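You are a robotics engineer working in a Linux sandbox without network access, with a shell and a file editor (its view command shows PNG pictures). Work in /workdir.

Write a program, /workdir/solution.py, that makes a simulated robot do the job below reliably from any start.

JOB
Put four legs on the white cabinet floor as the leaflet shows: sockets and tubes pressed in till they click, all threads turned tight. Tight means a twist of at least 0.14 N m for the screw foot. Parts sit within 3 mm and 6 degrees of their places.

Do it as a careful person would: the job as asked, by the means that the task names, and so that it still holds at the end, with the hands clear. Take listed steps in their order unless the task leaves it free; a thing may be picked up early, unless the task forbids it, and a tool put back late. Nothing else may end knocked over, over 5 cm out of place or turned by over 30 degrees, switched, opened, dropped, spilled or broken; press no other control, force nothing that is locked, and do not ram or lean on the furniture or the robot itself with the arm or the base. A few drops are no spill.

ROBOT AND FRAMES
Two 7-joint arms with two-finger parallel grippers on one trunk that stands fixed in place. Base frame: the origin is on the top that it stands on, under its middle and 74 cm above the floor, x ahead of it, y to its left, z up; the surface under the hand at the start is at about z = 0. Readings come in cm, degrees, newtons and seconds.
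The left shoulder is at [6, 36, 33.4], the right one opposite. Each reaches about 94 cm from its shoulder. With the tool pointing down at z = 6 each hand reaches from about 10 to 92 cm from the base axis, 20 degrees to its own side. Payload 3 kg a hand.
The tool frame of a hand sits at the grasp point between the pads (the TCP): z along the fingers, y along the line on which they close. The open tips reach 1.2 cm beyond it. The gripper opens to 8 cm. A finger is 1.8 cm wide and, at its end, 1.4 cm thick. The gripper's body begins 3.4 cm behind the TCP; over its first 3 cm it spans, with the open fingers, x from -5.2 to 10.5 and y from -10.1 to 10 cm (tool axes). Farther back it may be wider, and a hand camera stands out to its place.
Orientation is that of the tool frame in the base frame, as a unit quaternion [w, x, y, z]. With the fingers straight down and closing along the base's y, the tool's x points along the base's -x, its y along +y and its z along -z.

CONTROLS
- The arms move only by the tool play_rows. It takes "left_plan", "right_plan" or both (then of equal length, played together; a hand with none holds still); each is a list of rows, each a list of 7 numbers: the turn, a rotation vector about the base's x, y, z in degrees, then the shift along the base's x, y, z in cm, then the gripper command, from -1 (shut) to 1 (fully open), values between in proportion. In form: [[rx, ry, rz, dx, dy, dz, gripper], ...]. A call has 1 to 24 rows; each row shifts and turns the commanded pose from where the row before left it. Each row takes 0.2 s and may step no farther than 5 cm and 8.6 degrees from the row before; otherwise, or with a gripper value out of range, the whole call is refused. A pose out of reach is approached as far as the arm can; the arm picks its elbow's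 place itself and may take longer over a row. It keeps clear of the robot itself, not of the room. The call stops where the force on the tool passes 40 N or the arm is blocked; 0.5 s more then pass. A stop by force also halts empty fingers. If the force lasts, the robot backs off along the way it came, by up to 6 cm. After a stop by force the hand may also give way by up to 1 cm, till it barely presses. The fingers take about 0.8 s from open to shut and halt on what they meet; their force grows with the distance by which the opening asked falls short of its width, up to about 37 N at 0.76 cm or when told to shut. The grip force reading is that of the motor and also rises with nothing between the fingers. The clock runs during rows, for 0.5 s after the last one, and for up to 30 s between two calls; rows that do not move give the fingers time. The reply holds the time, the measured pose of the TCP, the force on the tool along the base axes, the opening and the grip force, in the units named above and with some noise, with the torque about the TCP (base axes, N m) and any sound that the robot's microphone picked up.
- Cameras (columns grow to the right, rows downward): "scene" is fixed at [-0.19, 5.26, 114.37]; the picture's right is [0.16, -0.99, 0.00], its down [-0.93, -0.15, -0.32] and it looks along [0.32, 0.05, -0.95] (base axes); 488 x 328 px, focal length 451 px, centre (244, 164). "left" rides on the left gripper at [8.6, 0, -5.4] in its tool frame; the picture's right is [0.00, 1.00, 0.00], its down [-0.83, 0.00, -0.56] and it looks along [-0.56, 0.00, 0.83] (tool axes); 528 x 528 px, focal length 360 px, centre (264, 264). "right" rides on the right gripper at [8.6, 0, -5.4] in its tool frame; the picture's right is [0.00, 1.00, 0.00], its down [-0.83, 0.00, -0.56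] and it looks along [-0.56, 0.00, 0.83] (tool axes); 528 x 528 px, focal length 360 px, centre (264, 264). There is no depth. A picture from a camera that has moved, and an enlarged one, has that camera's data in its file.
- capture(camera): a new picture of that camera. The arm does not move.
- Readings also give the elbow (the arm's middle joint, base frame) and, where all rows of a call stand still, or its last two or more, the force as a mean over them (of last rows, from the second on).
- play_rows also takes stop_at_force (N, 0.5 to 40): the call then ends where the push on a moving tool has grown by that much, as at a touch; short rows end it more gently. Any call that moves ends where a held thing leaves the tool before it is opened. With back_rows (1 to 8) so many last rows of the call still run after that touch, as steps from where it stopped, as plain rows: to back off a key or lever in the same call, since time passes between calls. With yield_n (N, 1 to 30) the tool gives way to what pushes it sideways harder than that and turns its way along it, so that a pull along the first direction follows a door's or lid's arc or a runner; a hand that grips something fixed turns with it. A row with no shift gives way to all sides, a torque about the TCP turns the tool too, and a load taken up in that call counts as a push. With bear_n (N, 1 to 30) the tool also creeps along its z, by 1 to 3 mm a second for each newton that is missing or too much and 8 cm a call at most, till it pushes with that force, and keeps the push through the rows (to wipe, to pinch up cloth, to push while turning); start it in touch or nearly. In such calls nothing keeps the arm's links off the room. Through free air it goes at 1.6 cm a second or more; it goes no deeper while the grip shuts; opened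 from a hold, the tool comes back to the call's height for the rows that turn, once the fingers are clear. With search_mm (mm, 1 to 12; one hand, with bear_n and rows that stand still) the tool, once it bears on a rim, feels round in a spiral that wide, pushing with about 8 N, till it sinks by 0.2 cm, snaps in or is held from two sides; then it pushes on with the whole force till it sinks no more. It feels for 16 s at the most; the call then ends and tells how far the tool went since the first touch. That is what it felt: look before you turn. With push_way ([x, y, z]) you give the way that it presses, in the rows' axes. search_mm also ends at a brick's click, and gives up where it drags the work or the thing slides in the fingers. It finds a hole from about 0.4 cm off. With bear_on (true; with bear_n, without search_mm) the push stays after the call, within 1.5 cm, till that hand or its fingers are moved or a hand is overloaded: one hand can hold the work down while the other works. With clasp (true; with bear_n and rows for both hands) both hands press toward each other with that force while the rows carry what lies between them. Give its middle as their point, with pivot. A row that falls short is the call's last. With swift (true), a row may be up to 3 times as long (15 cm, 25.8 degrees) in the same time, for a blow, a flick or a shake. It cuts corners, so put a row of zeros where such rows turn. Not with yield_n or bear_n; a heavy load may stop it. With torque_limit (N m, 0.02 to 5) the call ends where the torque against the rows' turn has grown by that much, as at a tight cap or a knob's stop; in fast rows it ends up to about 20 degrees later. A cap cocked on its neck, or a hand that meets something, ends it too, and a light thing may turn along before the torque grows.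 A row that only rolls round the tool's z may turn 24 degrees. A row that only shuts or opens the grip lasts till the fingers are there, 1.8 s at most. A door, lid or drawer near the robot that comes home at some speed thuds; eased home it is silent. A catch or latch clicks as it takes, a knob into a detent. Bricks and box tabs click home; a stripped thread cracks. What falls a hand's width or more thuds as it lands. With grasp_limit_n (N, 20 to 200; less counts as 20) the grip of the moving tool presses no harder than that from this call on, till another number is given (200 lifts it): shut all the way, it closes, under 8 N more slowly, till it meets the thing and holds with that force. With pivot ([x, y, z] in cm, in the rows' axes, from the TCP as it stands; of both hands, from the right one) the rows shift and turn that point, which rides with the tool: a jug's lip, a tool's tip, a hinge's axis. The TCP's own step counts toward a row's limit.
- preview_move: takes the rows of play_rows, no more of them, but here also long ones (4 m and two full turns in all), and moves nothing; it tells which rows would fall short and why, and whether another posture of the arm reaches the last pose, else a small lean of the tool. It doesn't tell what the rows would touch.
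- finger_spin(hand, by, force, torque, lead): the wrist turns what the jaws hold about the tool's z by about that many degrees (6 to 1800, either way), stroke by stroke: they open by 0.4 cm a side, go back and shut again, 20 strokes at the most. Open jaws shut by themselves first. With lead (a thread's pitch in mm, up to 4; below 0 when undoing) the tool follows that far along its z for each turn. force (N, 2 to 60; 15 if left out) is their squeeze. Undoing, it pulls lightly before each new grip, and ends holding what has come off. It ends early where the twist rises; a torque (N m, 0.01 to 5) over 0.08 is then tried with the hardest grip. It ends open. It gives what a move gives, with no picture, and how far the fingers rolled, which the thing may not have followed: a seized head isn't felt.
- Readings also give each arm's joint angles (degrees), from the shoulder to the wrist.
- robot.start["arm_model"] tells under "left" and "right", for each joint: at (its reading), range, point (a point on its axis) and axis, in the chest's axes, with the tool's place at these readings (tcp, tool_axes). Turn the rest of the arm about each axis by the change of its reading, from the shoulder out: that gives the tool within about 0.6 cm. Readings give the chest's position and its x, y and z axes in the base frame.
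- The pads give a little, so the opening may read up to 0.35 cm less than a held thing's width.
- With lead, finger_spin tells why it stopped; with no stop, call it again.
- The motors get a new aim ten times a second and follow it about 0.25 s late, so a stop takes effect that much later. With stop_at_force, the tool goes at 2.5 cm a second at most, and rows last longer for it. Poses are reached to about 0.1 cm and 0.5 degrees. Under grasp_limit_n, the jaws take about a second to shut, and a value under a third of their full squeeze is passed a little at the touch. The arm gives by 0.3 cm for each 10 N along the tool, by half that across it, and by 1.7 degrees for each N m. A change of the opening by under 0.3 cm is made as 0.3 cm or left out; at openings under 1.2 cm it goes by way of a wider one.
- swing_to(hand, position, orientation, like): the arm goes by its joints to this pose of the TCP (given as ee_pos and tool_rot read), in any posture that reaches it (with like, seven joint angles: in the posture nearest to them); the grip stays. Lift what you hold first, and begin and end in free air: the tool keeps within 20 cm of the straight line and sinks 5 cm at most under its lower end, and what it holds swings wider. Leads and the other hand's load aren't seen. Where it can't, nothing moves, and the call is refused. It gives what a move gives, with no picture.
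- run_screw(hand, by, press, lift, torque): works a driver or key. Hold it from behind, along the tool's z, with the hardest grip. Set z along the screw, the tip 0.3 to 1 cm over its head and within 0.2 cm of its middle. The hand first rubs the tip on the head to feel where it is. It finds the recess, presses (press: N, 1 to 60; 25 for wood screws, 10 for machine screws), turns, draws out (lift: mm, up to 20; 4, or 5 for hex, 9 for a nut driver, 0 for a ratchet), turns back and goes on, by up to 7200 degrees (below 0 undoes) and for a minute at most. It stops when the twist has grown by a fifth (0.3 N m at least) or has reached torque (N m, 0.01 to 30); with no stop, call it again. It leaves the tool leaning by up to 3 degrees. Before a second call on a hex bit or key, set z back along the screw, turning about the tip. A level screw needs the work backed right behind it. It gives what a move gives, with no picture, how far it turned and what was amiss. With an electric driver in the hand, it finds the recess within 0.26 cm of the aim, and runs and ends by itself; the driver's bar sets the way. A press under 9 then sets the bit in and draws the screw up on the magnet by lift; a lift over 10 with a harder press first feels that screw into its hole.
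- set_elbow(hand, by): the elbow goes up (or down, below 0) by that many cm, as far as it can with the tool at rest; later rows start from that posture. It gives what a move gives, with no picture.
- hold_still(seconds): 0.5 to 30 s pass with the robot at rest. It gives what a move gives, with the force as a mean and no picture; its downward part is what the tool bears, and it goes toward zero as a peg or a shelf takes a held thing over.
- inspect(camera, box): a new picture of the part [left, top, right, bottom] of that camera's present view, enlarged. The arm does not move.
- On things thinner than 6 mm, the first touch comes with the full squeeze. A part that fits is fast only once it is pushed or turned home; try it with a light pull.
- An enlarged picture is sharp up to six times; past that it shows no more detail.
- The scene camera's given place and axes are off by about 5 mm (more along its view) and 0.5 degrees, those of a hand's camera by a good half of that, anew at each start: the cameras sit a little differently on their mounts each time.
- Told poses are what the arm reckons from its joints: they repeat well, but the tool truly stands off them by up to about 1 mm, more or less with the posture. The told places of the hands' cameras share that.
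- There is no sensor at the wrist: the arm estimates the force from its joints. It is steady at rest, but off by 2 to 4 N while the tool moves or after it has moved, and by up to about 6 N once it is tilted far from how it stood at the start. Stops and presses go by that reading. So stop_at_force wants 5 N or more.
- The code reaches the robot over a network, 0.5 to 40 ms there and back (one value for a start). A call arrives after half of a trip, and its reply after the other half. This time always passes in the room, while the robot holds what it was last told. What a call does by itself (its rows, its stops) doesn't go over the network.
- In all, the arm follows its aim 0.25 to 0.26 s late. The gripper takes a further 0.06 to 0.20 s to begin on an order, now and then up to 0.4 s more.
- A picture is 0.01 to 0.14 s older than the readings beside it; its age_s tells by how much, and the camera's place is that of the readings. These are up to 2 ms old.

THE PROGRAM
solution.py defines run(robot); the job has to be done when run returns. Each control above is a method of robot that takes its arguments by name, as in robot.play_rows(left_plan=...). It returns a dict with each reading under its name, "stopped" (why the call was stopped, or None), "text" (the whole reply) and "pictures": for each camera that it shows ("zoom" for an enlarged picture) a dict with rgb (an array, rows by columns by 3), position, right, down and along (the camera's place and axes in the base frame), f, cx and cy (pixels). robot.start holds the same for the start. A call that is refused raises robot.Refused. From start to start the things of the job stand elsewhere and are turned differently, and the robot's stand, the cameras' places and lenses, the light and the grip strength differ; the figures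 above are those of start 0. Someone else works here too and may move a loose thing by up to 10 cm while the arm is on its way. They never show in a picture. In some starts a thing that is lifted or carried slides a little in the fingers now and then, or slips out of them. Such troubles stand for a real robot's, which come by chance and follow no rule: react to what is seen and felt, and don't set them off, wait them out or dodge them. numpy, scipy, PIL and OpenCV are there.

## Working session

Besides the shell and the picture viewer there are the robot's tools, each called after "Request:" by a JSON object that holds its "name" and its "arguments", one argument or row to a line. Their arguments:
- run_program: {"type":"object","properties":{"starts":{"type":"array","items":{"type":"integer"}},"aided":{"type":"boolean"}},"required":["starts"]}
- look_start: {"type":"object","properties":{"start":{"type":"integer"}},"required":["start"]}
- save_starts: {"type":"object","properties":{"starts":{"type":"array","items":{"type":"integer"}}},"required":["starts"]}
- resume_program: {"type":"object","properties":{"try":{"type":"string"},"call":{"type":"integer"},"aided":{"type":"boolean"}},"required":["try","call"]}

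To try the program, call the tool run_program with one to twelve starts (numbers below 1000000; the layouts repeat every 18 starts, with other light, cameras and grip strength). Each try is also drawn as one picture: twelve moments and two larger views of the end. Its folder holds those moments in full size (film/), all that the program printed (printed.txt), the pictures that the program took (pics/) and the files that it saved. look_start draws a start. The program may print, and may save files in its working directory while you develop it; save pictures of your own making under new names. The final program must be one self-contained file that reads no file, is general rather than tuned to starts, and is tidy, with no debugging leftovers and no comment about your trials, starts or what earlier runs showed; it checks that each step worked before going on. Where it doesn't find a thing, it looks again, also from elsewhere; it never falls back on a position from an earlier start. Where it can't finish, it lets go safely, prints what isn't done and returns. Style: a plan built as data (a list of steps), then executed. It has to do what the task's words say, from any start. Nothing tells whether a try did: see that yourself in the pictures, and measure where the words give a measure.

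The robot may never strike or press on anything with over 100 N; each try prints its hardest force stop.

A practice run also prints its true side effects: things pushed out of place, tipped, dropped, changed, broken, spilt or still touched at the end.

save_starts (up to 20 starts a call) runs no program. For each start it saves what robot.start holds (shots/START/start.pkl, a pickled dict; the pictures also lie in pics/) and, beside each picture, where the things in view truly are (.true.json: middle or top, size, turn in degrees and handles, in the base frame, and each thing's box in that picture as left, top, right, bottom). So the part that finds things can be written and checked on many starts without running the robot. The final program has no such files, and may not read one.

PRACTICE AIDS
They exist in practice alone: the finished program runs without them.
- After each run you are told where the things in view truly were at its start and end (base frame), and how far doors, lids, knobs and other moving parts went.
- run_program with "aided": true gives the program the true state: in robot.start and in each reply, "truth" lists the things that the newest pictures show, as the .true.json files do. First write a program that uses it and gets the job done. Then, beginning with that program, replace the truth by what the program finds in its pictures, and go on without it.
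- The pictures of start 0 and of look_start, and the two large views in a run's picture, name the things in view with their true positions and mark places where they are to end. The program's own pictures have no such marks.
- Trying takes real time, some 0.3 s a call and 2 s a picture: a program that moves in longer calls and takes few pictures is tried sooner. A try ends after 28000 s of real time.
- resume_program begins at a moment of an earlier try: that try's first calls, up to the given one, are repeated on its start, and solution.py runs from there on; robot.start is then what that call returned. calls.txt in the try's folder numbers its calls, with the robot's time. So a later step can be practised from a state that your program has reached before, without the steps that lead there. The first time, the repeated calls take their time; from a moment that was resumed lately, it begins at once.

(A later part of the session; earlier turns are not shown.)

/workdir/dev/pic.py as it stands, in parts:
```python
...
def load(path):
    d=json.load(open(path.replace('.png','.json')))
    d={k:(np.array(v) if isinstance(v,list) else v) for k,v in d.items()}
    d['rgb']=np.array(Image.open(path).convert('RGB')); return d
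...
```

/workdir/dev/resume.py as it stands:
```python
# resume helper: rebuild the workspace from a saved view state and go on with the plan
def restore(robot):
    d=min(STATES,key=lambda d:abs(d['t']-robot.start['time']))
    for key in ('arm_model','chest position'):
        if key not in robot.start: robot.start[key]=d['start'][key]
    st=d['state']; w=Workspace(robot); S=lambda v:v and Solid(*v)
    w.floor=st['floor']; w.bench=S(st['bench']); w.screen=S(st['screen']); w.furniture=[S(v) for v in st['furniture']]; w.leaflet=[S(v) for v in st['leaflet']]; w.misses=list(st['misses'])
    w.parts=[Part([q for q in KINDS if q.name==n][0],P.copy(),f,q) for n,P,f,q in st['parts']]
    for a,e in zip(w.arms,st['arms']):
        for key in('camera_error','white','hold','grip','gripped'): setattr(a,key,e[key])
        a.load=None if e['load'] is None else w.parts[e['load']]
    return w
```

Request:
{"name": "run_program", "arguments": {
  "starts": [242,243,244,245,246,247,248,249,250,251,252,253],
  "aided": false
}}

```text
start 242: the program ran to its end; ended at 2956 s after 1770 calls; force stops 3, the hardest at 44 N; side effects: none; picture: runs/042_start242/film.png
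truly, at the start (base frame, cm): leg socket middle [28.0, 26.5, 3.8], turned -90.0 degrees; leg socket middle [36.0, 47.2, 2.0], turned 95.0 degrees; leg socket middle [18.6, -23.0, 2.8], turned 66.0 degrees; leg socket middle [27.4, -40.0, 2.9], turned -179.0 degrees; leg tube middle [40.6, 30.9, 3.2], turned -81.0 degrees; leg tube middle [46.4, 44.6, 3.2], turned 105.0 degrees; leg tube middle [41.7, -18.9, 3.2], turned -166.0 degrees; leg tube middle [42.9, -37.7, 3.2], turned 9.0 degrees; screw foot middle [47.2, 29.8, 3.8], turned -19.0 degrees; screw foot middle [46.7, 37.0, 3.8], turned -90.0 degrees; screw foot middle [49.9, -29.6, 3.8], turned 95.0 degrees; screw foot middle [51.6, -39.8, 3.8], turned 57.0 degrees; leg leaflet middle [63.2, 4.9, 13.3], turned -90.0 degrees; leg kit board middle [35.5, 2.0, 1.8], turned -90.0 degrees; cabinet floor middle [33.7, 2.0, 2.4], turned -90.0 degrees
truly, at the end (base frame, cm): leg socket middle [42.7, -10.9, 4.6], turned -90.0 degrees; leg socket middle [42.9, 12.1, 5.4], turned 90.0 degrees; leg socket middle [27.9, 12.2, 5.4], turned -91.0 degrees; leg socket middle [27.7, -10.8, 4.5], turned 90.0 degrees; leg tube middle [60.0, 44.0, 4.1], turned 60.0 degrees; leg tube middle [42.9, 11.9, 9.4], turned 76.0 degrees; leg tube middle [39.7, -4.8, 5.6], turned -171.0 degrees; leg tube middle [42.7, -11.1, 8.6], turned -90.0 degrees; screw foot middle [48.7, 28.3, 3.8], turned -19.0 degrees; screw foot middle [48.2, 35.5, 3.8], turned -90.0 degrees; screw foot middle [51.4, -31.1, 3.8], turned 95.0 degrees; screw foot middle [53.0, -41.4, 3.8], turned 57.0 degrees
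Setback in "press in the near right socket": the socket did not go into its place.
Setback in "press in the near left tube": the tube cannot be put down as it is held.
Setback in "press in the near left tube": the tube did not go into its place.
Setback in "press in the near left tube": the tube did not go into its place.
Setback in "press in the near left tube": the tube did not go into its place.
Setback in "press in the near left tube": the tube did not go into its place.
Setback in "press in the near left tube": the tube did not go into its place.
Setback in "press in the near left tube": the tube did not go into its place.
Setback in "press in the near left tube": the tube did not go into its place.
Setback in "press in the near left tube": the tube did not go into its place.
Setback in "press in the near left tube": the tube did not go into its place.
Not done: press in the near left tube; press in the near right tube; screw in the far right foot; screw in the far left foot; screw in the near left foot; screw in the near right foot; check the far right leg; check the far left leg; check the near left leg; check the near right leg.

start 243: the program ran to its end; ended at 1562 s after 742 calls; force stops 2, the hardest at 44 N; side effects: none; picture: runs/042_start243/film.png
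truly, at the start (base frame, cm): leg socket middle [28.0, 26.5, 3.8], turned -90.0 degrees; leg socket middle [28.0, 37.0, 3.8], turned -90.0 degrees; leg socket middle [26.1, -43.0, 2.0], turned -95.0 degrees; leg socket middle [20.3, -27.0, 2.9], turned 75.0 degrees; leg tube middle [42.3, 33.3, 3.2], turned -13.0 degrees; leg tube middle [34.6, 43.9, 3.2], turned -57.0 degrees; leg tube middle [42.7, -26.6, 3.2], turned -7.0 degrees; leg tube middle [52.7, -47.2, 1.7], turned 147.0 degrees; screw foot middle [46.7, 26.5, 3.8], turned -90.0 degrees; screw foot middle [51.1, 37.0, 3.8], turned 22.0 degrees; screw foot middle [46.7, -22.5, 3.8], turned -90.0 degrees; screw foot middle [54.0, -52.6, 2.3], turned 173.0 degrees; leg leaflet middle [63.3, 6.8, 13.3], turned -90.0 degrees; cabinet floor middle [33.7, 2.0, 2.4], turned -90.0 degrees; leg kit board middle [35.5, 2.0, 1.8], turned -90.0 degrees
truly, at the end (base frame, cm): leg socket middle [41.2, -9.5, 4.3], turned -90.0 degrees; leg socket middle [41.2, 13.5, 4.3], turned -90.0 degrees; leg socket middle [26.2, 13.5, 4.3], turned -90.0 degrees; leg socket middle [26.2, -9.5, 4.3], turned 90.0 degrees; leg tube middle [26.2, -9.5, 8.3], turned -75.0 degrees; leg tube middle [41.2, -9.5, 8.3], turned -121.0 degrees; leg tube middle [26.2, 13.5, 8.3], turned -119.0 degrees; leg tube middle [41.2, 13.5, 8.3], turned -71.0 degrees; screw foot middle [26.2, 13.5, 11.7], turned -93.0 degrees; screw foot middle [41.2, -9.5, 11.7], turned -52.0 degrees; screw foot middle [41.2, 13.5, 11.7], turned -82.0 degrees; screw foot middle [26.2, -9.5, 11.7], turned 124.0 degrees
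Setback in "screw in the near left foot": the foot slipped out of the fingers.
All four legs are fitted and tight.

start 244: the program ran to its end; ended at 1716 s after 840 calls; force stops 1, the hardest at 44 N; side effects: none; picture: runs/042_start244/film.png
truly, at the start (base frame, cm): leg socket middle [28.0, 26.5, 3.8], turned -90.0 degrees; leg socket middle [28.0, 37.0, 3.8], turned -90.0 degrees; leg socket middle [26.2, -43.1, 2.0], turned 89.0 degrees; leg socket middle [19.0, -33.1, 2.8], turned -130.0 degrees; leg tube middle [38.0, 26.5, 5.6], turned -90.0 degrees; leg tube middle [26.5, 44.3, 3.2], turned 127.0 degrees; leg tube middle [44.4, -27.1, 3.2], turned -122.0 degrees; leg tube middle [48.5, -40.4, 3.2], turned 80.0 degrees; screw foot middle [46.8, 31.8, 3.8], turned 125.0 degrees; screw foot middle [46.9, 40.9, 3.8], turned -149.0 degrees; screw foot middle [46.4, -19.2, 3.8], turned -1.0 degrees; screw foot middle [39.5, -39.5, 3.8], turned 165.0 degrees; leg leaflet middle [63.7, -0.4, 13.3], turned -90.0 degrees; cabinet floor middle [33.7, 2.0, 2.4], turned -90.0 degrees; leg kit board middle [35.5, 2.0, 1.8], turned -90.0 degrees
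truly, at the end (base frame, cm): leg socket middle [41.2, -9.5, 4.3], turned -90.0 degrees; leg socket middle [41.2, 13.5, 4.3], turned -90.0 degrees; leg socket middle [26.2, 13.5, 4.3], turned 90.0 degrees; leg socket middle [26.2, -9.5, 4.3], turned -90.0 degrees; leg tube middle [41.2, -9.5, 8.3], turned -120.0 degrees; leg tube middle [26.2, 13.5, 8.3], turned -60.0 degrees; leg tube middle [26.2, -9.5, 8.3], turned 45.0 degrees; leg tube middle [41.2, 13.5, 8.3], turned -74.0 degrees; screw foot middle [26.2, -9.5, 11.7], turned 82.0 degrees; screw foot middle [41.2, 13.5, 11.7], turned -164.0 degrees; screw foot middle [41.2, -9.5, 11.7], turned 14.0 degrees; screw foot middle [26.2, 13.5, 11.7], turned -90.0 degrees
Setback in "press in the near right socket": the socket slipped out of the fingers.
Setback in "press in the near right socket": no socket lies so that it can be grasped.
Setback in "press in the near right socket": no socket lies so that it can be grasped.
All four legs are fitted and tight.

start 245: the program ran to its end; ended at 1756 s after 840 calls; force stops 1, the hardest at 43 N; side effects: none; picture: runs/042_start245/film.png
truly, at the start (base frame, cm): leg socket middle [28.0, 26.5, 3.8], turned -90.0 degrees; leg socket middle [28.0, 37.0, 3.8], turned -90.0 degrees; leg socket middle [36.0, -41.7, 2.8], turned 42.0 degrees; leg socket middle [24.3, -35.5, 3.8], turned -143.0 degrees; leg tube middle [38.0, 26.5, 5.6], turned -90.0 degrees; leg tube middle [27.2, 45.3, 3.2], turned -171.0 degrees; leg tube middle [19.6, -20.2, 3.2], turned 116.0 degrees; screw foot middle [47.8, 32.9, 3.8], turned -146.0 degrees; screw foot middle [47.4, 54.6, 2.3], turned 173.0 degrees; screw foot middle [49.9, -26.9, 3.8],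 turned 22.0 degrees; screw foot middle [42.1, -30.8, 3.8], turned 93.0 degrees; leg leaflet middle [65.1, 2.4, 13.3], turned -89.0 degrees; cabinet floor middle [33.7, 2.0, 2.4], turned -90.0 degrees; leg kit board middle [35.5, 2.0, 1.8], turned -90.0 degrees
truly, at the end (base frame, cm): leg socket middle [41.2, -9.5, 4.3], turned -90.0 degrees; leg socket middle [41.2, 13.5, 4.3], turned -90.0 degrees; leg socket middle [26.2, -9.5, 4.3], turned 90.0 degrees; leg socket middle [26.2, 13.5, 4.3], turned 90.0 degrees; leg tube middle [41.2, -9.5, 8.3], turned -90.0 degrees; leg tube middle [26.2, 13.5, 8.3], turned -15.0 degrees; leg tube middle [26.2, -9.5, 8.3], turned -164.0 degrees; leg tube middle [41.2, 13.5, 8.3], turned 97.0 degrees; screw foot middle [26.2, 13.5, 11.7], turned 2.0 degrees; screw foot middle [26.2, -9.5, 11.7], turned 118.0 degrees; screw foot middle [41.2, -9.5, 11.7], turned 37.0 degrees; screw foot middle [41.2, 13.5, 11.7], turned 96.0 degrees
Setback in "press in the far left socket": a socket no longer lies where it was seen.
Setback in "press in the near right tube": no free way was found for the left arm.
Setback in "press in the near right tube": the tube was not recognised in the fingers.
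All four legs are fitted and tight.

start 246: the program ran to its end; ended at 1547 s after 727 calls; force stops 2, the hardest at 40 N; side effects: none; picture: runs/042_start246/film.png
truly, at the start (base frame, cm): leg socket middle [28.0, 36.5, 3.8], turned -90.0 degrees; leg socket middle [28.0, 47.0, 3.8], turned -90.0 degrees; leg socket middle [28.0, -12.5, 3.8], turned -90.0 degrees; leg socket middle [14.4, -19.8, 2.4], turned 152.0 degrees; leg tube middle [38.6, 40.6, 3.2], turned -89.0 degrees; leg tube middle [38.0, 53.9, 3.2], turned -95.0 degrees; leg tube middle [40.0, -8.6, 3.2], turned -94.0 degrees; leg tube middle [40.9, -29.4, 3.2], turned 75.0 degrees; screw foot middle [46.1, 39.6, 3.8], turned 151.0 degrees; screw foot middle [46.6, 54.1, 3.8], turned 179.0 degrees; screw foot middle [46.7, -17.9, 3.8], turned 111.0 degrees; screw foot middle [47.5, -29.3, 3.8], turned 120.0 degrees; leg leaflet middle [65.3, 13.7, 13.3], turned -91.0 degrees; leg kit board middle [35.5, 12.0, 1.8], turned -90.0 degrees; cabinet floor middle [33.7, 12.0, 2.4], turned -90.0 degrees
truly, at the end (base frame, cm): leg socket middle [41.2, 23.5, 4.3], turned -90.0 degrees; leg socket middle [26.2, 23.5, 4.3], turned -90.0 degrees; leg socket middle [41.2, 0.5, 4.3], turned -90.0 degrees; leg socket middle [26.2, 0.5, 4.3], turned -90.0 degrees; leg tube middle [26.2, 23.5, 8.3], turned -150.0 degrees; leg tube middle [41.2, 23.5, 8.3], turned 49.0 degrees; leg tube middle [26.2, 0.5, 8.3], turned 75.0 degrees; leg tube middle [41.2, 0.5, 8.3], turned -77.0 degrees; screw foot middle [26.2, 0.5, 11.7], turned 122.0 degrees; screw foot middle [41.2, 23.5, 11.7], turned 104.0 degrees; screw foot middle [41.2, 0.5, 11.7], turned 142.0 degrees; screw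 foot middle [26.2, 23.5, 11.7], turned 166.0 degrees
All four legs are fitted and tight.

start 247: the program ran to its end; ended at 1553 s after 702 calls; force stops 4, the hardest at 44 N; side effects: none; picture: runs/042_start247/film.png
truly, at the start (base frame, cm): leg socket middle [28.0, 26.5, 3.8], turned -90.0 degrees; leg socket middle [28.0, 37.0, 3.8], turned -90.0 degrees; leg socket middle [20.7, -35.2, 3.5], turned -174.0 degrees; leg socket middle [36.4, -40.0, 2.8], turned -172.0 degrees; leg tube middle [42.3, 24.0, 3.2], turned -171.0 degrees; leg tube middle [46.5, 47.9, 2.4], turned -164.0 degrees; leg tube middle [38.0, -22.5, 5.6], turned -90.0 degrees; leg tube middle [38.0, -33.0, 5.6], turned -90.0 degrees; screw foot middle [39.5, 33.6, 3.8], turned -53.0 degrees; screw foot middle [30.7, 56.2, 2.3], turned 44.0 degrees; screw foot middle [46.7, -22.5, 3.8], turned -90.0 degrees; screw foot middle [49.8, -34.3, 3.8], turned 42.0 degrees; leg leaflet middle [64.7, -5.4, 13.3], turned -87.0 degrees; cabinet floor middle [33.7, 2.0, 2.4], turned -90.0 degrees; leg kit board middle [35.5, 2.0, 1.8], turned -90.0 degrees
truly, at the end (base frame, cm): leg socket middle [41.2, -9.5, 4.3], turned -90.0 degrees; leg socket middle [41.2, 13.5, 4.3], turned -90.0 degrees; leg socket middle [26.2, -9.5, 4.3], turned 90.0 degrees; leg socket middle [26.2, 13.5, 4.3], turned -90.0 degrees; leg tube middle [26.2, -9.5, 8.3], turned -35.0 degrees; leg tube middle [26.2, 13.5, 8.3], turned 151.0 degrees; leg tube middle [41.2, -9.5, 8.3], turned -75.0 degrees; leg tube middle [41.2, 13.5, 8.3], turned -1.0 degrees; screw foot middle [26.2, 13.5, 11.7], turned -83.0 degrees; screw foot middle [26.2, -9.5, 11.7], turned -48.0 degrees;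 screw foot middle [41.2, -9.5, 11.7], turned -89.0 degrees; screw foot middle [41.2, 13.5, 11.7], turned 88.0 degrees
All four legs are fitted and tight.

start 248: the program ran to its end; ended at 1753 s after 872 calls; force stops 0; side effects: none; picture: runs/042_start248/film.png
truly, at the start (base frame, cm): leg socket middle [28.0, 36.5, 3.8], turned -90.0 degrees; leg socket middle [40.5, 55.5, 2.8], turned 54.0 degrees; leg socket middle [35.0, -32.1, 2.8], turned -25.0 degrees; leg socket middle [19.5, -23.4, 3.6], turned -7.0 degrees; leg tube middle [38.0, 36.5, 5.6], turned -90.0 degrees; leg tube middle [38.0, -12.5, 5.6], turned -90.0 degrees; leg tube middle [51.2, -27.8, 3.2], turned -54.0 degrees; screw foot middle [46.7, 36.5, 3.8], turned -90.0 degrees; screw foot middle [50.6, 51.4, 3.8], turned -4.0 degrees; screw foot middle [47.6, -15.6, 3.8], turned 58.0 degrees; screw foot middle [43.8, -33.6, 1.9], turned -179.0 degrees; leg leaflet middle [65.4, 12.9, 13.3], turned -93.0 degrees; cabinet floor middle [33.7, 12.0, 2.4], turned -90.0 degrees; leg kit board middle [35.5, 12.0, 1.8], turned -90.0 degrees
truly, at the end (base frame, cm): leg socket middle [26.2, 23.5, 4.3], turned -90.0 degrees; leg socket middle [41.2, 0.5, 4.3], turned -90.0 degrees; leg socket middle [41.2, 23.5, 4.3], turned -90.0 degrees; leg socket middle [26.2, 0.5, 4.3], turned -90.0 degrees; leg tube middle [41.2, 23.5, 8.3], turned -120.0 degrees; leg tube middle [26.2, 0.5, 8.3], turned 165.0 degrees; leg tube middle [41.2, 0.5, 8.3], turned -60.0 degrees; leg tube middle [26.2, 23.5, 8.3], turned -73.0 degrees; screw foot middle [26.2, 23.5, 11.7], turned -44.0 degrees; screw foot middle [41.2, 23.5, 11.7], turned -63.0 degrees; screw foot middle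 [41.2, 0.5, 11.7], turned 28.0 degrees; screw foot middle [26.2, 0.5, 11.7], turned -63.0 degrees
Setback in "press in the near right tube": the tube was not recognised from close by.
Setback in "screw in the near left foot": the right arm was stopped on its way: stopped (right hand): the held thing left the tool; the commanded pose is now the measured one.
Setback in "screw in the near right foot": the foot cannot be put down as it is held.
All four legs are fitted and tight.

start 249: the program ran to its end; ended at 1554 s after 707 calls; force stops 1, the hardest at 42 N; side effects: none; picture: runs/042_start249/film.png
truly, at the start (base frame, cm): leg socket middle [28.0, 36.5, 3.8], turned -90.0 degrees; leg socket middle [30.1, 55.2, 2.8], turned 166.0 degrees; leg socket middle [23.8, -13.0, 3.8], turned -2.0 degrees; leg socket middle [21.2, -24.5, 3.5], turned -6.0 degrees; leg tube middle [43.8, 42.2, 3.2], turned 119.0 degrees; leg tube middle [39.8, -18.1, 3.2], turned 58.0 degrees; leg tube middle [48.5, -28.4, 3.2], turned 137.0 degrees; screw foot middle [46.7, 36.5, 3.8], turned -90.0 degrees; screw foot middle [49.4, 54.3, 3.8], turned 173.0 degrees; screw foot middle [47.2, -17.6, 3.8], turned -41.0 degrees; screw foot middle [39.3, -28.7, 3.8], turned 90.0 degrees; leg leaflet middle [65.5, 14.3, 13.3], turned -88.0 degrees; cabinet floor middle [33.7, 12.0, 2.4], turned -90.0 degrees; leg kit board middle [35.5, 12.0, 1.8], turned -90.0 degrees
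truly, at the end (base frame, cm): leg socket middle [26.2, 23.5, 4.3], turned -90.0 degrees; leg socket middle [41.2, 23.5, 4.3], turned 90.0 degrees; leg socket middle [41.2, 0.5, 4.3], turned 90.0 degrees; leg socket middle [26.2, 0.5, 4.3], turned -90.0 degrees; leg tube middle [26.2, 23.5, 8.3], turned -135.0 degrees; leg tube middle [41.2, 23.5, 8.3], turned -117.0 degrees; leg tube middle [26.2, 0.5, 8.3], turned -20.0 degrees; leg tube middle [41.2, 0.5, 8.3], turned 125.0 degrees; screw foot middle [26.2, 0.5, 11.7], turned -154.0 degrees; screw foot middle [41.2, 23.5, 11.7], turned 114.0 degrees; screw foot middle [41.2, 0.5, 11.7], turned -39.0 degrees; screw foot middle [26.2, 23.5, 11.7], turned 107.0 degrees
All four legs are fitted and tight.

start 250: the program ran to its end; ended at 1559 s after 686 calls; force stops 1, the hardest at 40 N; side effects: none; picture: runs/042_start250/film.png
truly, at the start (base frame, cm): leg socket middle [28.0, 36.5, 3.8], turned -90.0 degrees; leg socket middle [28.0, 47.0, 3.8], turned -90.0 degrees; leg socket middle [18.0, -22.4, 2.8], turned 16.0 degrees; leg socket middle [30.8, -29.9, 2.9], turned -7.0 degrees; leg tube middle [38.0, 36.5, 5.6], turned -90.0 degrees; leg tube middle [63.5, 40.2, 1.7], turned 8.0 degrees; leg tube middle [38.0, -12.5, 5.6], turned -90.0 degrees; leg tube middle [39.2, -27.0, 3.2], turned 71.0 degrees; screw foot middle [45.2, 32.4, 3.8], turned -180.0 degrees; screw foot middle [49.2, 51.4, 3.8], turned 174.0 degrees; screw foot middle [46.7, -12.5, 3.8], turned -90.0 degrees; screw foot middle [48.1, -29.7, 3.8], turned 131.0 degrees; leg leaflet middle [65.4, 10.5, 13.3], turned -91.0 degrees; cabinet floor middle [33.7, 12.0, 2.4], turned -90.0 degrees; leg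 kit board middle [35.5, 12.0, 1.8], turned -90.0 degrees
truly, at the end (base frame, cm): leg socket middle [41.2, 23.5, 4.3], turned -90.0 degrees; leg socket middle [26.2, 0.5, 4.3], turned -90.0 degrees; leg socket middle [26.2, 23.5, 4.3], turned -90.0 degrees; leg socket middle [41.2, 0.5, 4.3], turned -90.0 degrees; leg tube middle [41.2, 23.5, 8.3], turned -120.0 degrees; leg tube middle [26.2, 0.5, 8.3], turned -84.0 degrees; leg tube middle [41.2, 0.5, 8.3], turned -90.0 degrees; leg tube middle [26.2, 23.5, 8.3], turned -74.0 degrees; screw foot middle [41.2, 23.5, 11.7], turned 151.0 degrees; screw foot middle [26.2, 0.5, 11.7], turned 130.0 degrees; screw foot middle [41.2, 0.5, 11.7], turned -60.0 degrees; screw foot middle [26.2, 23.5, 11.7], turned 163.0 degrees
All four legs are fitted and tight.

start 251: the program ran to its end; ended at 1508 s after 681 calls; force stops 0; side effects: none; picture: runs/042_start251/film.png
truly, at the start (base frame, cm): leg socket middle [28.0, 36.5, 3.8], turned -90.0 degrees; leg socket middle [28.0, 47.0, 3.8], turned -90.0 degrees; leg socket middle [24.5, -16.2, 3.5], turned 75.0 degrees; leg socket middle [22.4, -25.7, 3.5], turned -158.0 degrees; leg tube middle [38.0, 36.5, 5.6], turned -90.0 degrees; leg tube middle [46.6, 52.3, 3.2], turned -42.0 degrees; leg tube middle [33.8, -8.2, 3.2], turned 167.0 degrees; leg tube middle [38.0, -23.0, 5.6], turned -90.0 degrees; screw foot middle [46.7, 36.5, 3.8], turned -90.0 degrees; screw foot middle [62.2, 45.2, 2.3], turned 41.0 degrees; screw foot middle [45.7, -19.5, 3.8], turned 62.0 degrees; screw foot middle [41.6, -30.5, 3.8], turned -37.0 degrees; leg leaflet middle [64.5, 12.2, 13.3], turned -89.0 degrees; cabinet floor middle [33.7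, 12.0, 2.4], turned -90.0 degrees; leg kit board middle [35.5, 12.0, 1.8], turned -90.0 degrees
truly, at the end (base frame, cm): leg socket middle [41.2, 0.5, 4.3], turned -90.0 degrees; leg socket middle [26.2, 23.5, 4.3], turned -90.0 degrees; leg socket middle [41.2, 23.5, 4.3], turned -90.0 degrees; leg socket middle [26.2, 0.5, 4.3], turned 90.0 degrees; leg tube middle [41.2, 23.5, 8.3], turned -121.0 degrees; leg tube middle [26.2, 23.5, 8.3], turned -60.0 degrees; leg tube middle [41.2, 0.5, 8.3], turned -75.0 degrees; screw foot middle [41.2, 23.5, 11.7], turned -120.0 degrees; screw foot middle [26.2, 0.5, 11.7], turned -25.0 degrees; screw foot middle [41.2, 0.5, 11.7], turned 93.0 degrees; screw foot middle [26.2, 23.5, 11.7], turned -26.0 degrees
All four legs are fitted and tight.

start 252: the program ran to its end; ended at 1485 s after 664 calls; force stops 1, the hardest at 50 N; side effects: none; picture: runs/042_start252/film.png
truly, at the start (base frame, cm): leg socket middle [28.0, 36.5, 3.8], turned -90.0 degrees; leg socket middle [30.6, 54.7, 3.6], turned -80.0 degrees; leg socket middle [28.0, -12.5, 3.8], turned -90.0 degrees; leg socket middle [21.6, -31.5, 2.8], turned -142.0 degrees; leg tube middle [39.7, 41.2, 3.2], turned -91.0 degrees; leg tube middle [49.4, 52.1, 3.2], turned -163.0 degrees; leg tube middle [35.3, -8.2, 3.2], turned 72.0 degrees; leg tube middle [38.0, -30.7, 3.2], turned 117.0 degrees; screw foot middle [46.7, 36.5, 3.8], turned -90.0 degrees; screw foot middle [50.4, 44.5, 3.8], turned -137.0 degrees; screw foot middle [49.9, -8.6, 3.8], turned 95.0 degrees; screw foot middle [47.2, -27.0, 3.8], turned 122.0 degrees; leg leaflet middle [65.4, 14.8, 13.3], turned -90.0 degrees; cabinet floor middle [33.7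, 12.0, 2.4], turned -90.0 degrees; leg kit board middle [35.5, 12.0, 1.8], turned -90.0 degrees
truly, at the end (base frame, cm): leg socket middle [26.2, 23.5, 4.3], turned -90.0 degrees; leg socket middle [41.2, 23.5, 4.3], turned -90.0 degrees; leg socket middle [41.2, 0.5, 4.3], turned -90.0 degrees; leg socket middle [26.2, 0.5, 4.3], turned 90.0 degrees; leg tube middle [26.2, 0.5, 8.3], turned -118.0 degrees; leg tube middle [41.2, 0.5, 8.3], turned 86.0 degrees; leg tube middle [26.2, 23.5, 8.3], turned -71.0 degrees; leg tube middle [41.2, 23.5, 8.3], turned -121.0 degrees; screw foot middle [26.2, 0.5, 11.7], turned -150.0 degrees; screw foot middle [41.2, 23.5, 11.7], turned -173.0 degrees; screw foot middle [41.2, 0.5, 11.7], turned 114.0 degrees; screw foot middle [26.2, 23.5, 11.7], turned 170.0 degrees
All four legs are fitted and tight.

start 253: the program ran to its end; ended at 1812 s after 896 calls; force stops 1, the hardest at 43 N; side effects: none; picture: runs/042_start253/film.png
truly, at the start (base frame, cm): leg socket middle [28.0, 36.5, 3.8], turned -90.0 degrees; leg socket middle [28.0, 47.0, 3.8], turned -90.0 degrees; leg socket middle [31.2, -18.3, 3.5], turned -115.0 degrees; leg socket middle [19.6, -22.7, 2.8], turned 114.0 degrees; leg tube middle [38.0, 36.5, 5.6], turned -90.0 degrees; leg tube middle [46.8, 53.1, 3.2], turned 73.0 degrees; leg tube middle [39.3, -17.3, 3.2], turned 75.0 degrees; leg tube middle [39.9, -27.0, 3.2], turned 86.0 degrees; screw foot middle [49.9, 37.1, 3.8], turned 11.0 degrees; screw foot middle [50.8, 45.8, 3.8], turned 81.0 degrees; screw foot middle [46.1, -9.3, 3.8], turned -10.0 degrees; screw foot middle [61.5, -25.4, 2.3], turned -67.0 degrees; leg leaflet middle [65.3, 18.6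, 13.3], turned -88.0 degrees; cabinet floor middle [33.7, 12.0, 2.4], turned -90.0 degrees; leg kit board middle [35.5, 12.0, 1.8], turned -90.0 degrees
truly, at the end (base frame, cm): leg socket middle [26.2, 23.5, 4.3], turned -90.0 degrees; leg socket middle [26.2, 0.5, 4.3], turned -90.0 degrees; leg socket middle [41.2, 0.5, 4.3], turned -90.0 degrees; leg socket middle [41.2, 23.5, 4.3], turned 90.0 degrees; leg tube middle [41.2, 0.5, 8.3], turned -165.0 degrees; leg tube middle [26.2, 0.5, 8.3], turned -120.0 degrees; leg tube middle [26.2, 23.5, 8.3], turned -90.0 degrees; leg tube middle [41.2, 23.5, 8.3], turned -167.0 degrees; screw foot middle [26.2, 23.5, 11.7], turned -139.0 degrees; screw foot middle [41.2, 23.5, 11.7], turned 38.0 degrees; screw foot middle [41.2, 0.5, 11.7], turned -10.0 degrees; screw foot middle [26.2, 0.5, 11.7], turned -61.0 degrees
Setback in "press in the near left tube": the tube slipped out of the fingers.
Setback in "press in the near left tube": the tube slipped out of the fingers.
Setback in "press in the near right tube": the tube slipped out of the fingers.
All four legs are fitted and tight.
```

View /workdir/runs/042_start242/film.png

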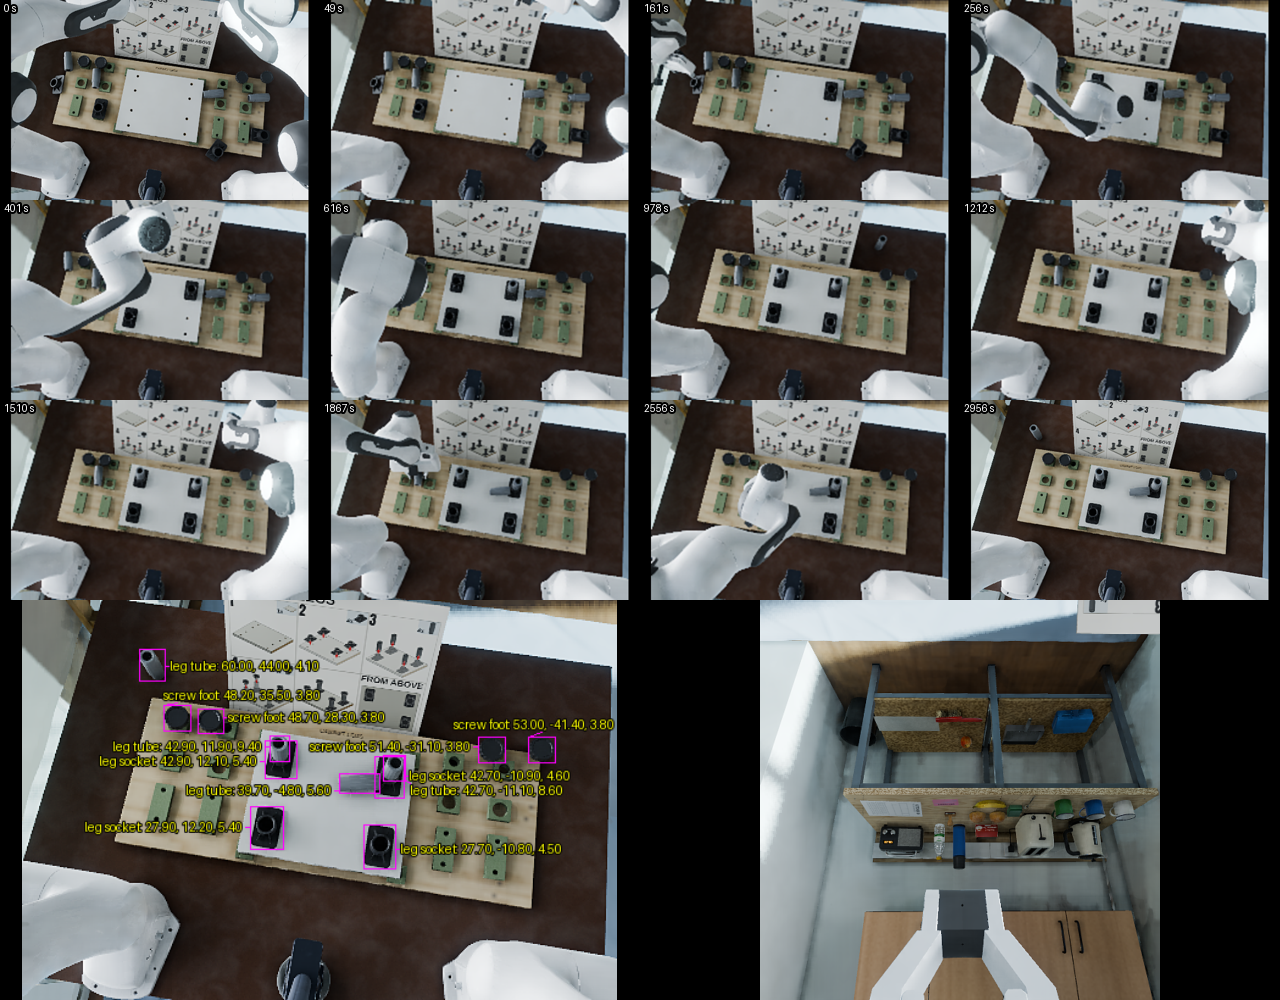

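```bash
cd /workdir; cp solution.py solution_042.py; ls runs/042_start242 runs/042_start242/pics | head -30; wc runs/042_start242/calls.txt; sed -n 1,6p runs/042_start242/calls.txt | cut -c1-300; cat mont.py; cat mkresume.py | head -40
```

```text
runs/042_start242:
calls.txt
film
film.png
pics
printed.txt
solution.py

runs/042_start242/pics:
000_left.json
000_left.png
000_right.json
000_right.png
000_scene.json
000_scene.png
009_left.json
009_left.png
012_left.json
012_left.png
015_left.json
015_left.png
019_left.json
019_left.png
022_left.json
022_left.png
026_left.json
026_left.png
029_left.json
029_left.png
033_left.json
 1770  7080 39798 runs/042_start242/calls.txt
1 6.9 s play_rows
2 12.3 s play_rows
3 14.7 s swing_to
4 16.4 s swing_to
5 17.4 s hold_still
6 17.4 s capture
import sys, cv2, numpy as np, glob
run=sys.argv[1]; cols=int(sys.argv[2]); w=int(sys.argv[3])
ims=[]
for n in sys.argv[4:]:
    f=glob.glob(f'runs/{run}/pics/{int(n):03d}_*.png')[0]
    im=cv2.resize(cv2.imread(f),(w,w),interpolation=cv2.INTER_AREA)
    cv2.putText(im,f.split('/')[-1][:-4],(4,16),0,0.55,(0,255,255),2); ims.append(im)
while len(ims)%cols: ims.append(0*ims[0])
cv2.imwrite('pics/m1.png',np.vstack([np.hstack(ims[i:i+cols]) for i in range(0,len(ims),cols)]))
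"""mkresume.py body.py RUN:VIEW ... : solution.py that restores the state at a view and runs body(space)"""
import sys,pickle,base64,build,glob
body=sys.argv[1]; states=[]
for a in sys.argv[2:]:
    run,k=a.split(':'); d=pickle.load(open(sorted(glob.glob('runs/*'+run))[-1]+'/trace.pkl','rb')); v=d['views'][int(k)]
    states.append(dict(start={a:d['start'][a] for a in('arm_model','chest position')},state=v['state'],t=v['t'])); print(run,'resume at call',v['n'],'t',v['t'])
blob=base64.b64encode(pickle.dumps(states)).decode()
src=build.lib()+'\nimport pickle,base64\nSTATES=pickle.loads(base64.b64decode(%r))\n'%blob+open('dev/resume.py').read()+open(body).read()+'''
def run(robot):
    body(restore(robot))
'''+open('dev/trace.py').read()
open('solution.py','w').write(src)
```

```bash
cd /workdir; python - <<'E'
import glob,json
t={int(l.split()[0]):l.split()[1] for l in open('runs/042_start242/calls.txt')}
out=[]
for f in sorted(glob.glob('runs/042_start242/pics/*.json'),key=lambda f:int(f.split('/')[-1].split('_')[0])):
    n=int(f.split('/')[-1].split('_')[0]); j=json.load(open(f))
    if 60<n<1000: out.append('%d%s%s'%(n,f.split('_')[-1][0],[round(x) for x in j['position']]))
print(json.load(open(f)).keys()); print(' '.join(o.replace(' ','') for o in out))
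E
ls runs/042_start242/film
```

```text
dict_keys(['position', 'right', 'down', 'along', 'f', 'cx', 'cy', 'age_s'])
63r[24,-8,50] 67r[30,2,29] 70r[30,2,29] 74r[22,-6,27] 78r[21,14,23] 81r[36,26,26] 86r[20,27,18] 96r[33,-9,16] 99r[33,-10,13] 116l[36,39,25] 119l[43,60,21] 124l[31,54,16] 134l[35,15,18] 138l[35,15,15] 148l[35,15,14] 154l[35,20,18] 165l[19,-8,22] 168l[33,-23,22] 174l[22,-12,14] 185l[26,3,11] 188l[26,3,8] 202l[36,-40,26] 205l[20,-27,22] 210l[34,-30,13] 223l[35,-15,11] 226l[35,-14,8] 234l[35,-14,7] 238l[35,-15,11] 241l[35,-15,9] 244l[35,-14,8] 251l[36,-14,8] 255l[35,-14,11] 259l[35,-14,8] 265l[36,-14,8] 272l[67,45,10] 281l[49,14,52] 284l[47,32,50] 287l[57,39,49] 290l[36,29,43] 293l[23,32,50] 296l[23,11,52] 301r[52,-5,49] 304r[51,-27,52] 307r[53,-38,49] 310r[36,-25,45] 313r[22,-26,48] 316r[22,-6,49] 321l[51,38,25] 324l[67,51,21] 328l[64,46,16] 339l[35,-9,15] 342l[35,-9,13] 356r[39,-45,26] 359r[43,-23,22] 364r[40,-45,18] 377r[47,-19,15] 380r[47,-19,13] 390r[47,-19,11] 394r[47,-19,15] 397r[47,-19,13] 400r[47,-19,14] 403r[47,-19,14] 415l[42,38,26] 418l[54,57,22] 422l[32,43,13] 432l[42,17,26] 435l[42,17,23] 448r[42,-28,26] 451r[29,-12,22] 456r[48,-27,16] 465r[62,-47,14] 473r[59,-53,21] 476r[74,-40,25] 480r[59,-51,8] 489r[26,13,23] 493r[27,13,21] 502r[26,13,19] 507r[62,-45,10] 510r[66,-37,19] 518r[54,-7,52] 521r[50,-26,52] 524r[58,-35,51] 527r[35,-22,44] 530r[26,-23,50] 533r[26,-6,50] 537l[53,9,48] 540l[47,32,50] 543l[57,39,52] 546l[32,29,48] 549l[23,32,51] 552l[21,12,52] 557r[53,-38,21] 560r[68,-24,21] 564r[68,-43,17] 575r[35,8,14] 578r[35,8,12] 585r[35,9,12] 589r[35,8,14] 592r[35,8,12] 598r[35,9,12] 602r[35,8,14] 605r[35,9,12] 612r[35,9,12] 619r[66,-38,10] 626r[51,-6,52] 629r[51,-25,48] 632r[53,-34,53] 635r[33,-22,46] 638r[26,-26,50] 641r[23,-9,49] 645l[54,10,50]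 649l[49,30,48] 652l[55,40,50] 655l[31,25,47] 658l[22,29,53] 661l[23,11,49] 665r[51,-28,23] 668r[66,-43,23] 673r[60,-22,19] 686r[18,11,22] 689r[18,11,19] 695r[18,11,19] 699r[18,11,22] 702r[18,11,19] 711r[18,11,19] 715r[18,11,22] 718r[18,11,19] 725r[18,11,19] 731r[66,-28,18] 738r[52,-10,52] 741r[52,-23,51] 745r[55,-39,53] 748r[32,-26,43] 751r[24,-28,48] 754r[23,-9,53] 758l[49,11,51] 761l[50,31,52] 764l[58,38,48] 767l[32,30,43] 770l[24,29,51] 773l[25,12,52] 777r[51,-37,23] 780r[66,-22,23] 784r[64,-29,19] 796r[19,9,22] 799r[19,9,19] 806r[19,9,19] 810r[19,9,22] 813r[19,9,19] 820r[19,9,19] 824r[19,9,22] 827r[19,9,19] 835r[19,9,19] 842r[62,-24,17] 850r[53,-7,48] 853r[52,-28,50] 856r[58,-35,48] 859r[33,-24,47] 862r[22,-27,50] 866r[22,-7,49] 870l[54,14,49] 873l[47,28,53] 876l[57,41,48] 879l[36,27,46] 882l[25,31,48] 885l[23,12,48] 889r[51,-31,23] 892r[70,-38,27] 896r[60,-25,19] 907r[18,13,22] 910r[18,13,19] 917r[18,14,19] 921r[18,13,22] 924r[18,13,19] 930r[18,14,19] 934r[18,13,22] 937r[18,14,19] 943r[18,14,19] 950r[59,-24,17] 959r[53,-7,53] 962r[52,-27,50] 965r[55,-37,51] 968r[35,-24,48] 971r[22,-27,48] 974r[25,-11,49] 978l[50,11,51] 981l[51,31,48] 984l[58,40,52] 987l[33,27,46] 990l[22,30,52] 993l[24,10,49] 997r[53,-35,23]
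00_0s.png
01_49s.png
02_161s.png
03_256s.png
04_401s.png
05_616s.png
06_978s.png
07_1212s.png
08_1510s.png
09_1867s.png
10_2556s.png
11_2956s.png
```

```bash
cd /workdir; python mont.py 042_start242 4 400 188 210 223 226 234 244 251 265 339 342 377 380 390 403 435 493; sed -n '222,270p;376,412p' runs/042_start242/calls.txt | tr '\n' ';'
```

```text
222 355.6 s capture;223 358.7 s play_rows;224 359.7 s hold_still;225 359.7 s capture;226 362.4 s play_rows;227 363.3 s play_rows;228 374.9 s play_rows;229 375.6 s play_rows;230 376.6 s hold_still;231 376.6 s capture;232 379.9 s play_rows;233 383.4 s swing_to;234 384.4 s swing_to;235 386.6 s swing_to;236 387.6 s hold_still;237 387.6 s capture;238 391.0 s play_rows;239 393.0 s play_rows;240 393.9 s play_rows;241 397.2 s play_rows;242 398.4 s swing_to;243 400.6 s swing_to;244 401.6 s hold_still;245 401.6 s capture;246 403.6 s swing_to;247 404.6 s hold_still;248 404.7 s capture;249 406.8 s swing_to;250 407.8 s hold_still;251 407.8 s capture;252 410.2 s swing_to;253 411.2 s hold_still;254 411.2 s capture;255 412.9 s swing_to;256 413.9 s hold_still;257 413.9 s capture;258 415.6 s swing_to;259 416.6 s hold_still;260 416.6 s capture;261 418.6 s swing_to;262 421.6 s swing_to;263 422.6 s hold_still;264 422.6 s capture;265 424.9 s swing_to;266 426.0 s hold_still;267 426.0 s capture;268 428.1 s swing_to;269 429.1 s hold_still;270 429.1 s capture;376 608.2 s swing_to;377 609.4 s play_rows;378 610.4 s hold_still;379 610.4 s capture;380 612.4 s play_rows;381 613.3 s play_rows;382 616.2 s play_rows;383 617.8 s play_rows;384 621.1 s play_rows;385 623.4 s swing_to;386 625.5 s swing_to;387 626.5 s hold_still;388 626.5 s capture;389 628.3 s play_rows;390 629.3 s hold_still;391 629.3 s capture;392 630.2 s play_rows;393 630.9 s play_rows;394 632.4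 s play_rows;395 636.6 s play_rows;396 637.3 s play_rows;397 639.9 s play_rows;398 641.2 s play_rows;399 644.5 s play_rows;400 648.4 s swing_to;401 650.2 s swing_to;402 651.2 s hold_still;403 651.3 s capture;404 653.6 s swing_to;405 654.6 s hold_still;406 654.6 s capture;407 660.3 s swing_to;408 661.3 s swing_to;409 662.4 s play_rows;410 663.5 s hold_still;411 663.5 s capture;412 665.2 s play_rows;
```

View /workdir/pics/m1.png

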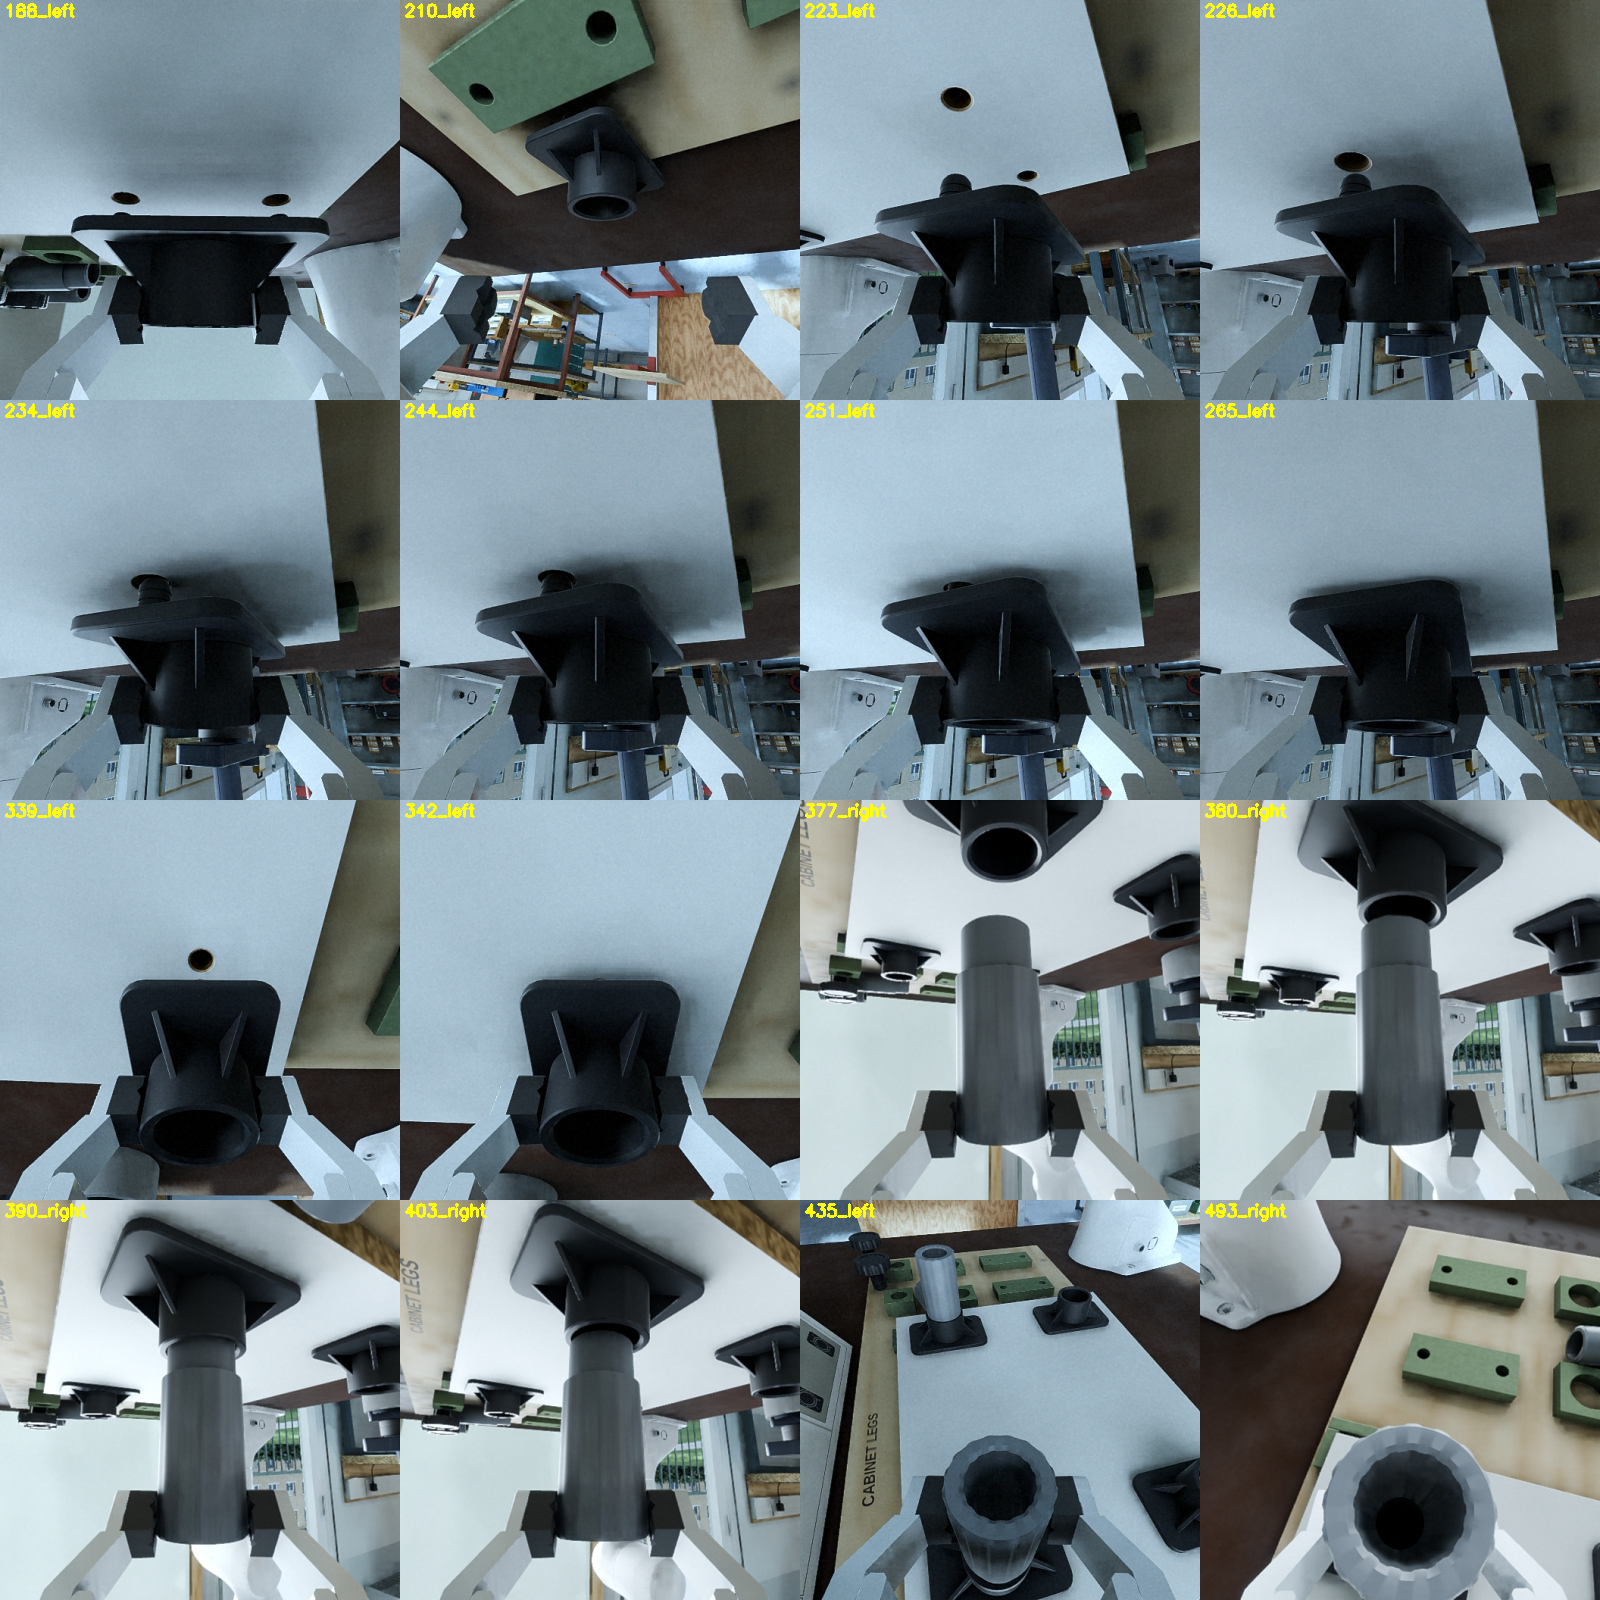

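```bash
cd /workdir; python mont.py 042_start242 4 400 390 394 397 400 403 432 435 448 451 489 493 502 518 533 552 537; sed -n '335,372p' runs/042_start242/calls.txt | tr '\n' ';'; ls runs/042_start242/pics | grep -c png; cat runs/042_start242/pics/390_right.json
```

```text
335 539.0 s hold_still;336 539.0 s capture;337 541.2 s play_rows;338 542.2 s hold_still;339 542.2 s capture;340 543.5 s play_rows;341 544.3 s play_rows;342 545.2 s play_rows;343 546.6 s play_rows;344 551.6 s play_rows;345 552.3 s play_rows;346 555.0 s play_rows;347 556.0 s hold_still;348 556.0 s capture;349 558.6 s play_rows;350 559.7 s swing_to;351 560.7 s hold_still;352 560.8 s capture;353 562.9 s play_rows;354 563.9 s hold_still;355 563.9 s capture;356 565.1 s play_rows;357 566.1 s hold_still;358 566.1 s capture;359 567.4 s play_rows;360 568.4 s hold_still;361 568.4 s capture;362 570.1 s play_rows;363 571.1 s play_rows;364 581.9 s play_rows;365 582.6 s play_rows;366 585.3 s play_rows;367 586.5 s play_rows;368 589.8 s play_rows;369 595.7 s swing_to;370 598.3 s swing_to;371 599.4 s hold_still;372 599.4 s capture;436
{"position": [46.98, -19.2, 11.26], "right": [-0.865, -0.5016, 0.0079], "down": [-0.0907, 0.1718, 0.981], "along": [-0.4935, 0.8478, -0.1941], "f": 360.3, "cx": 264.0, "cy": 264.0, "age_s": 0.029}
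```

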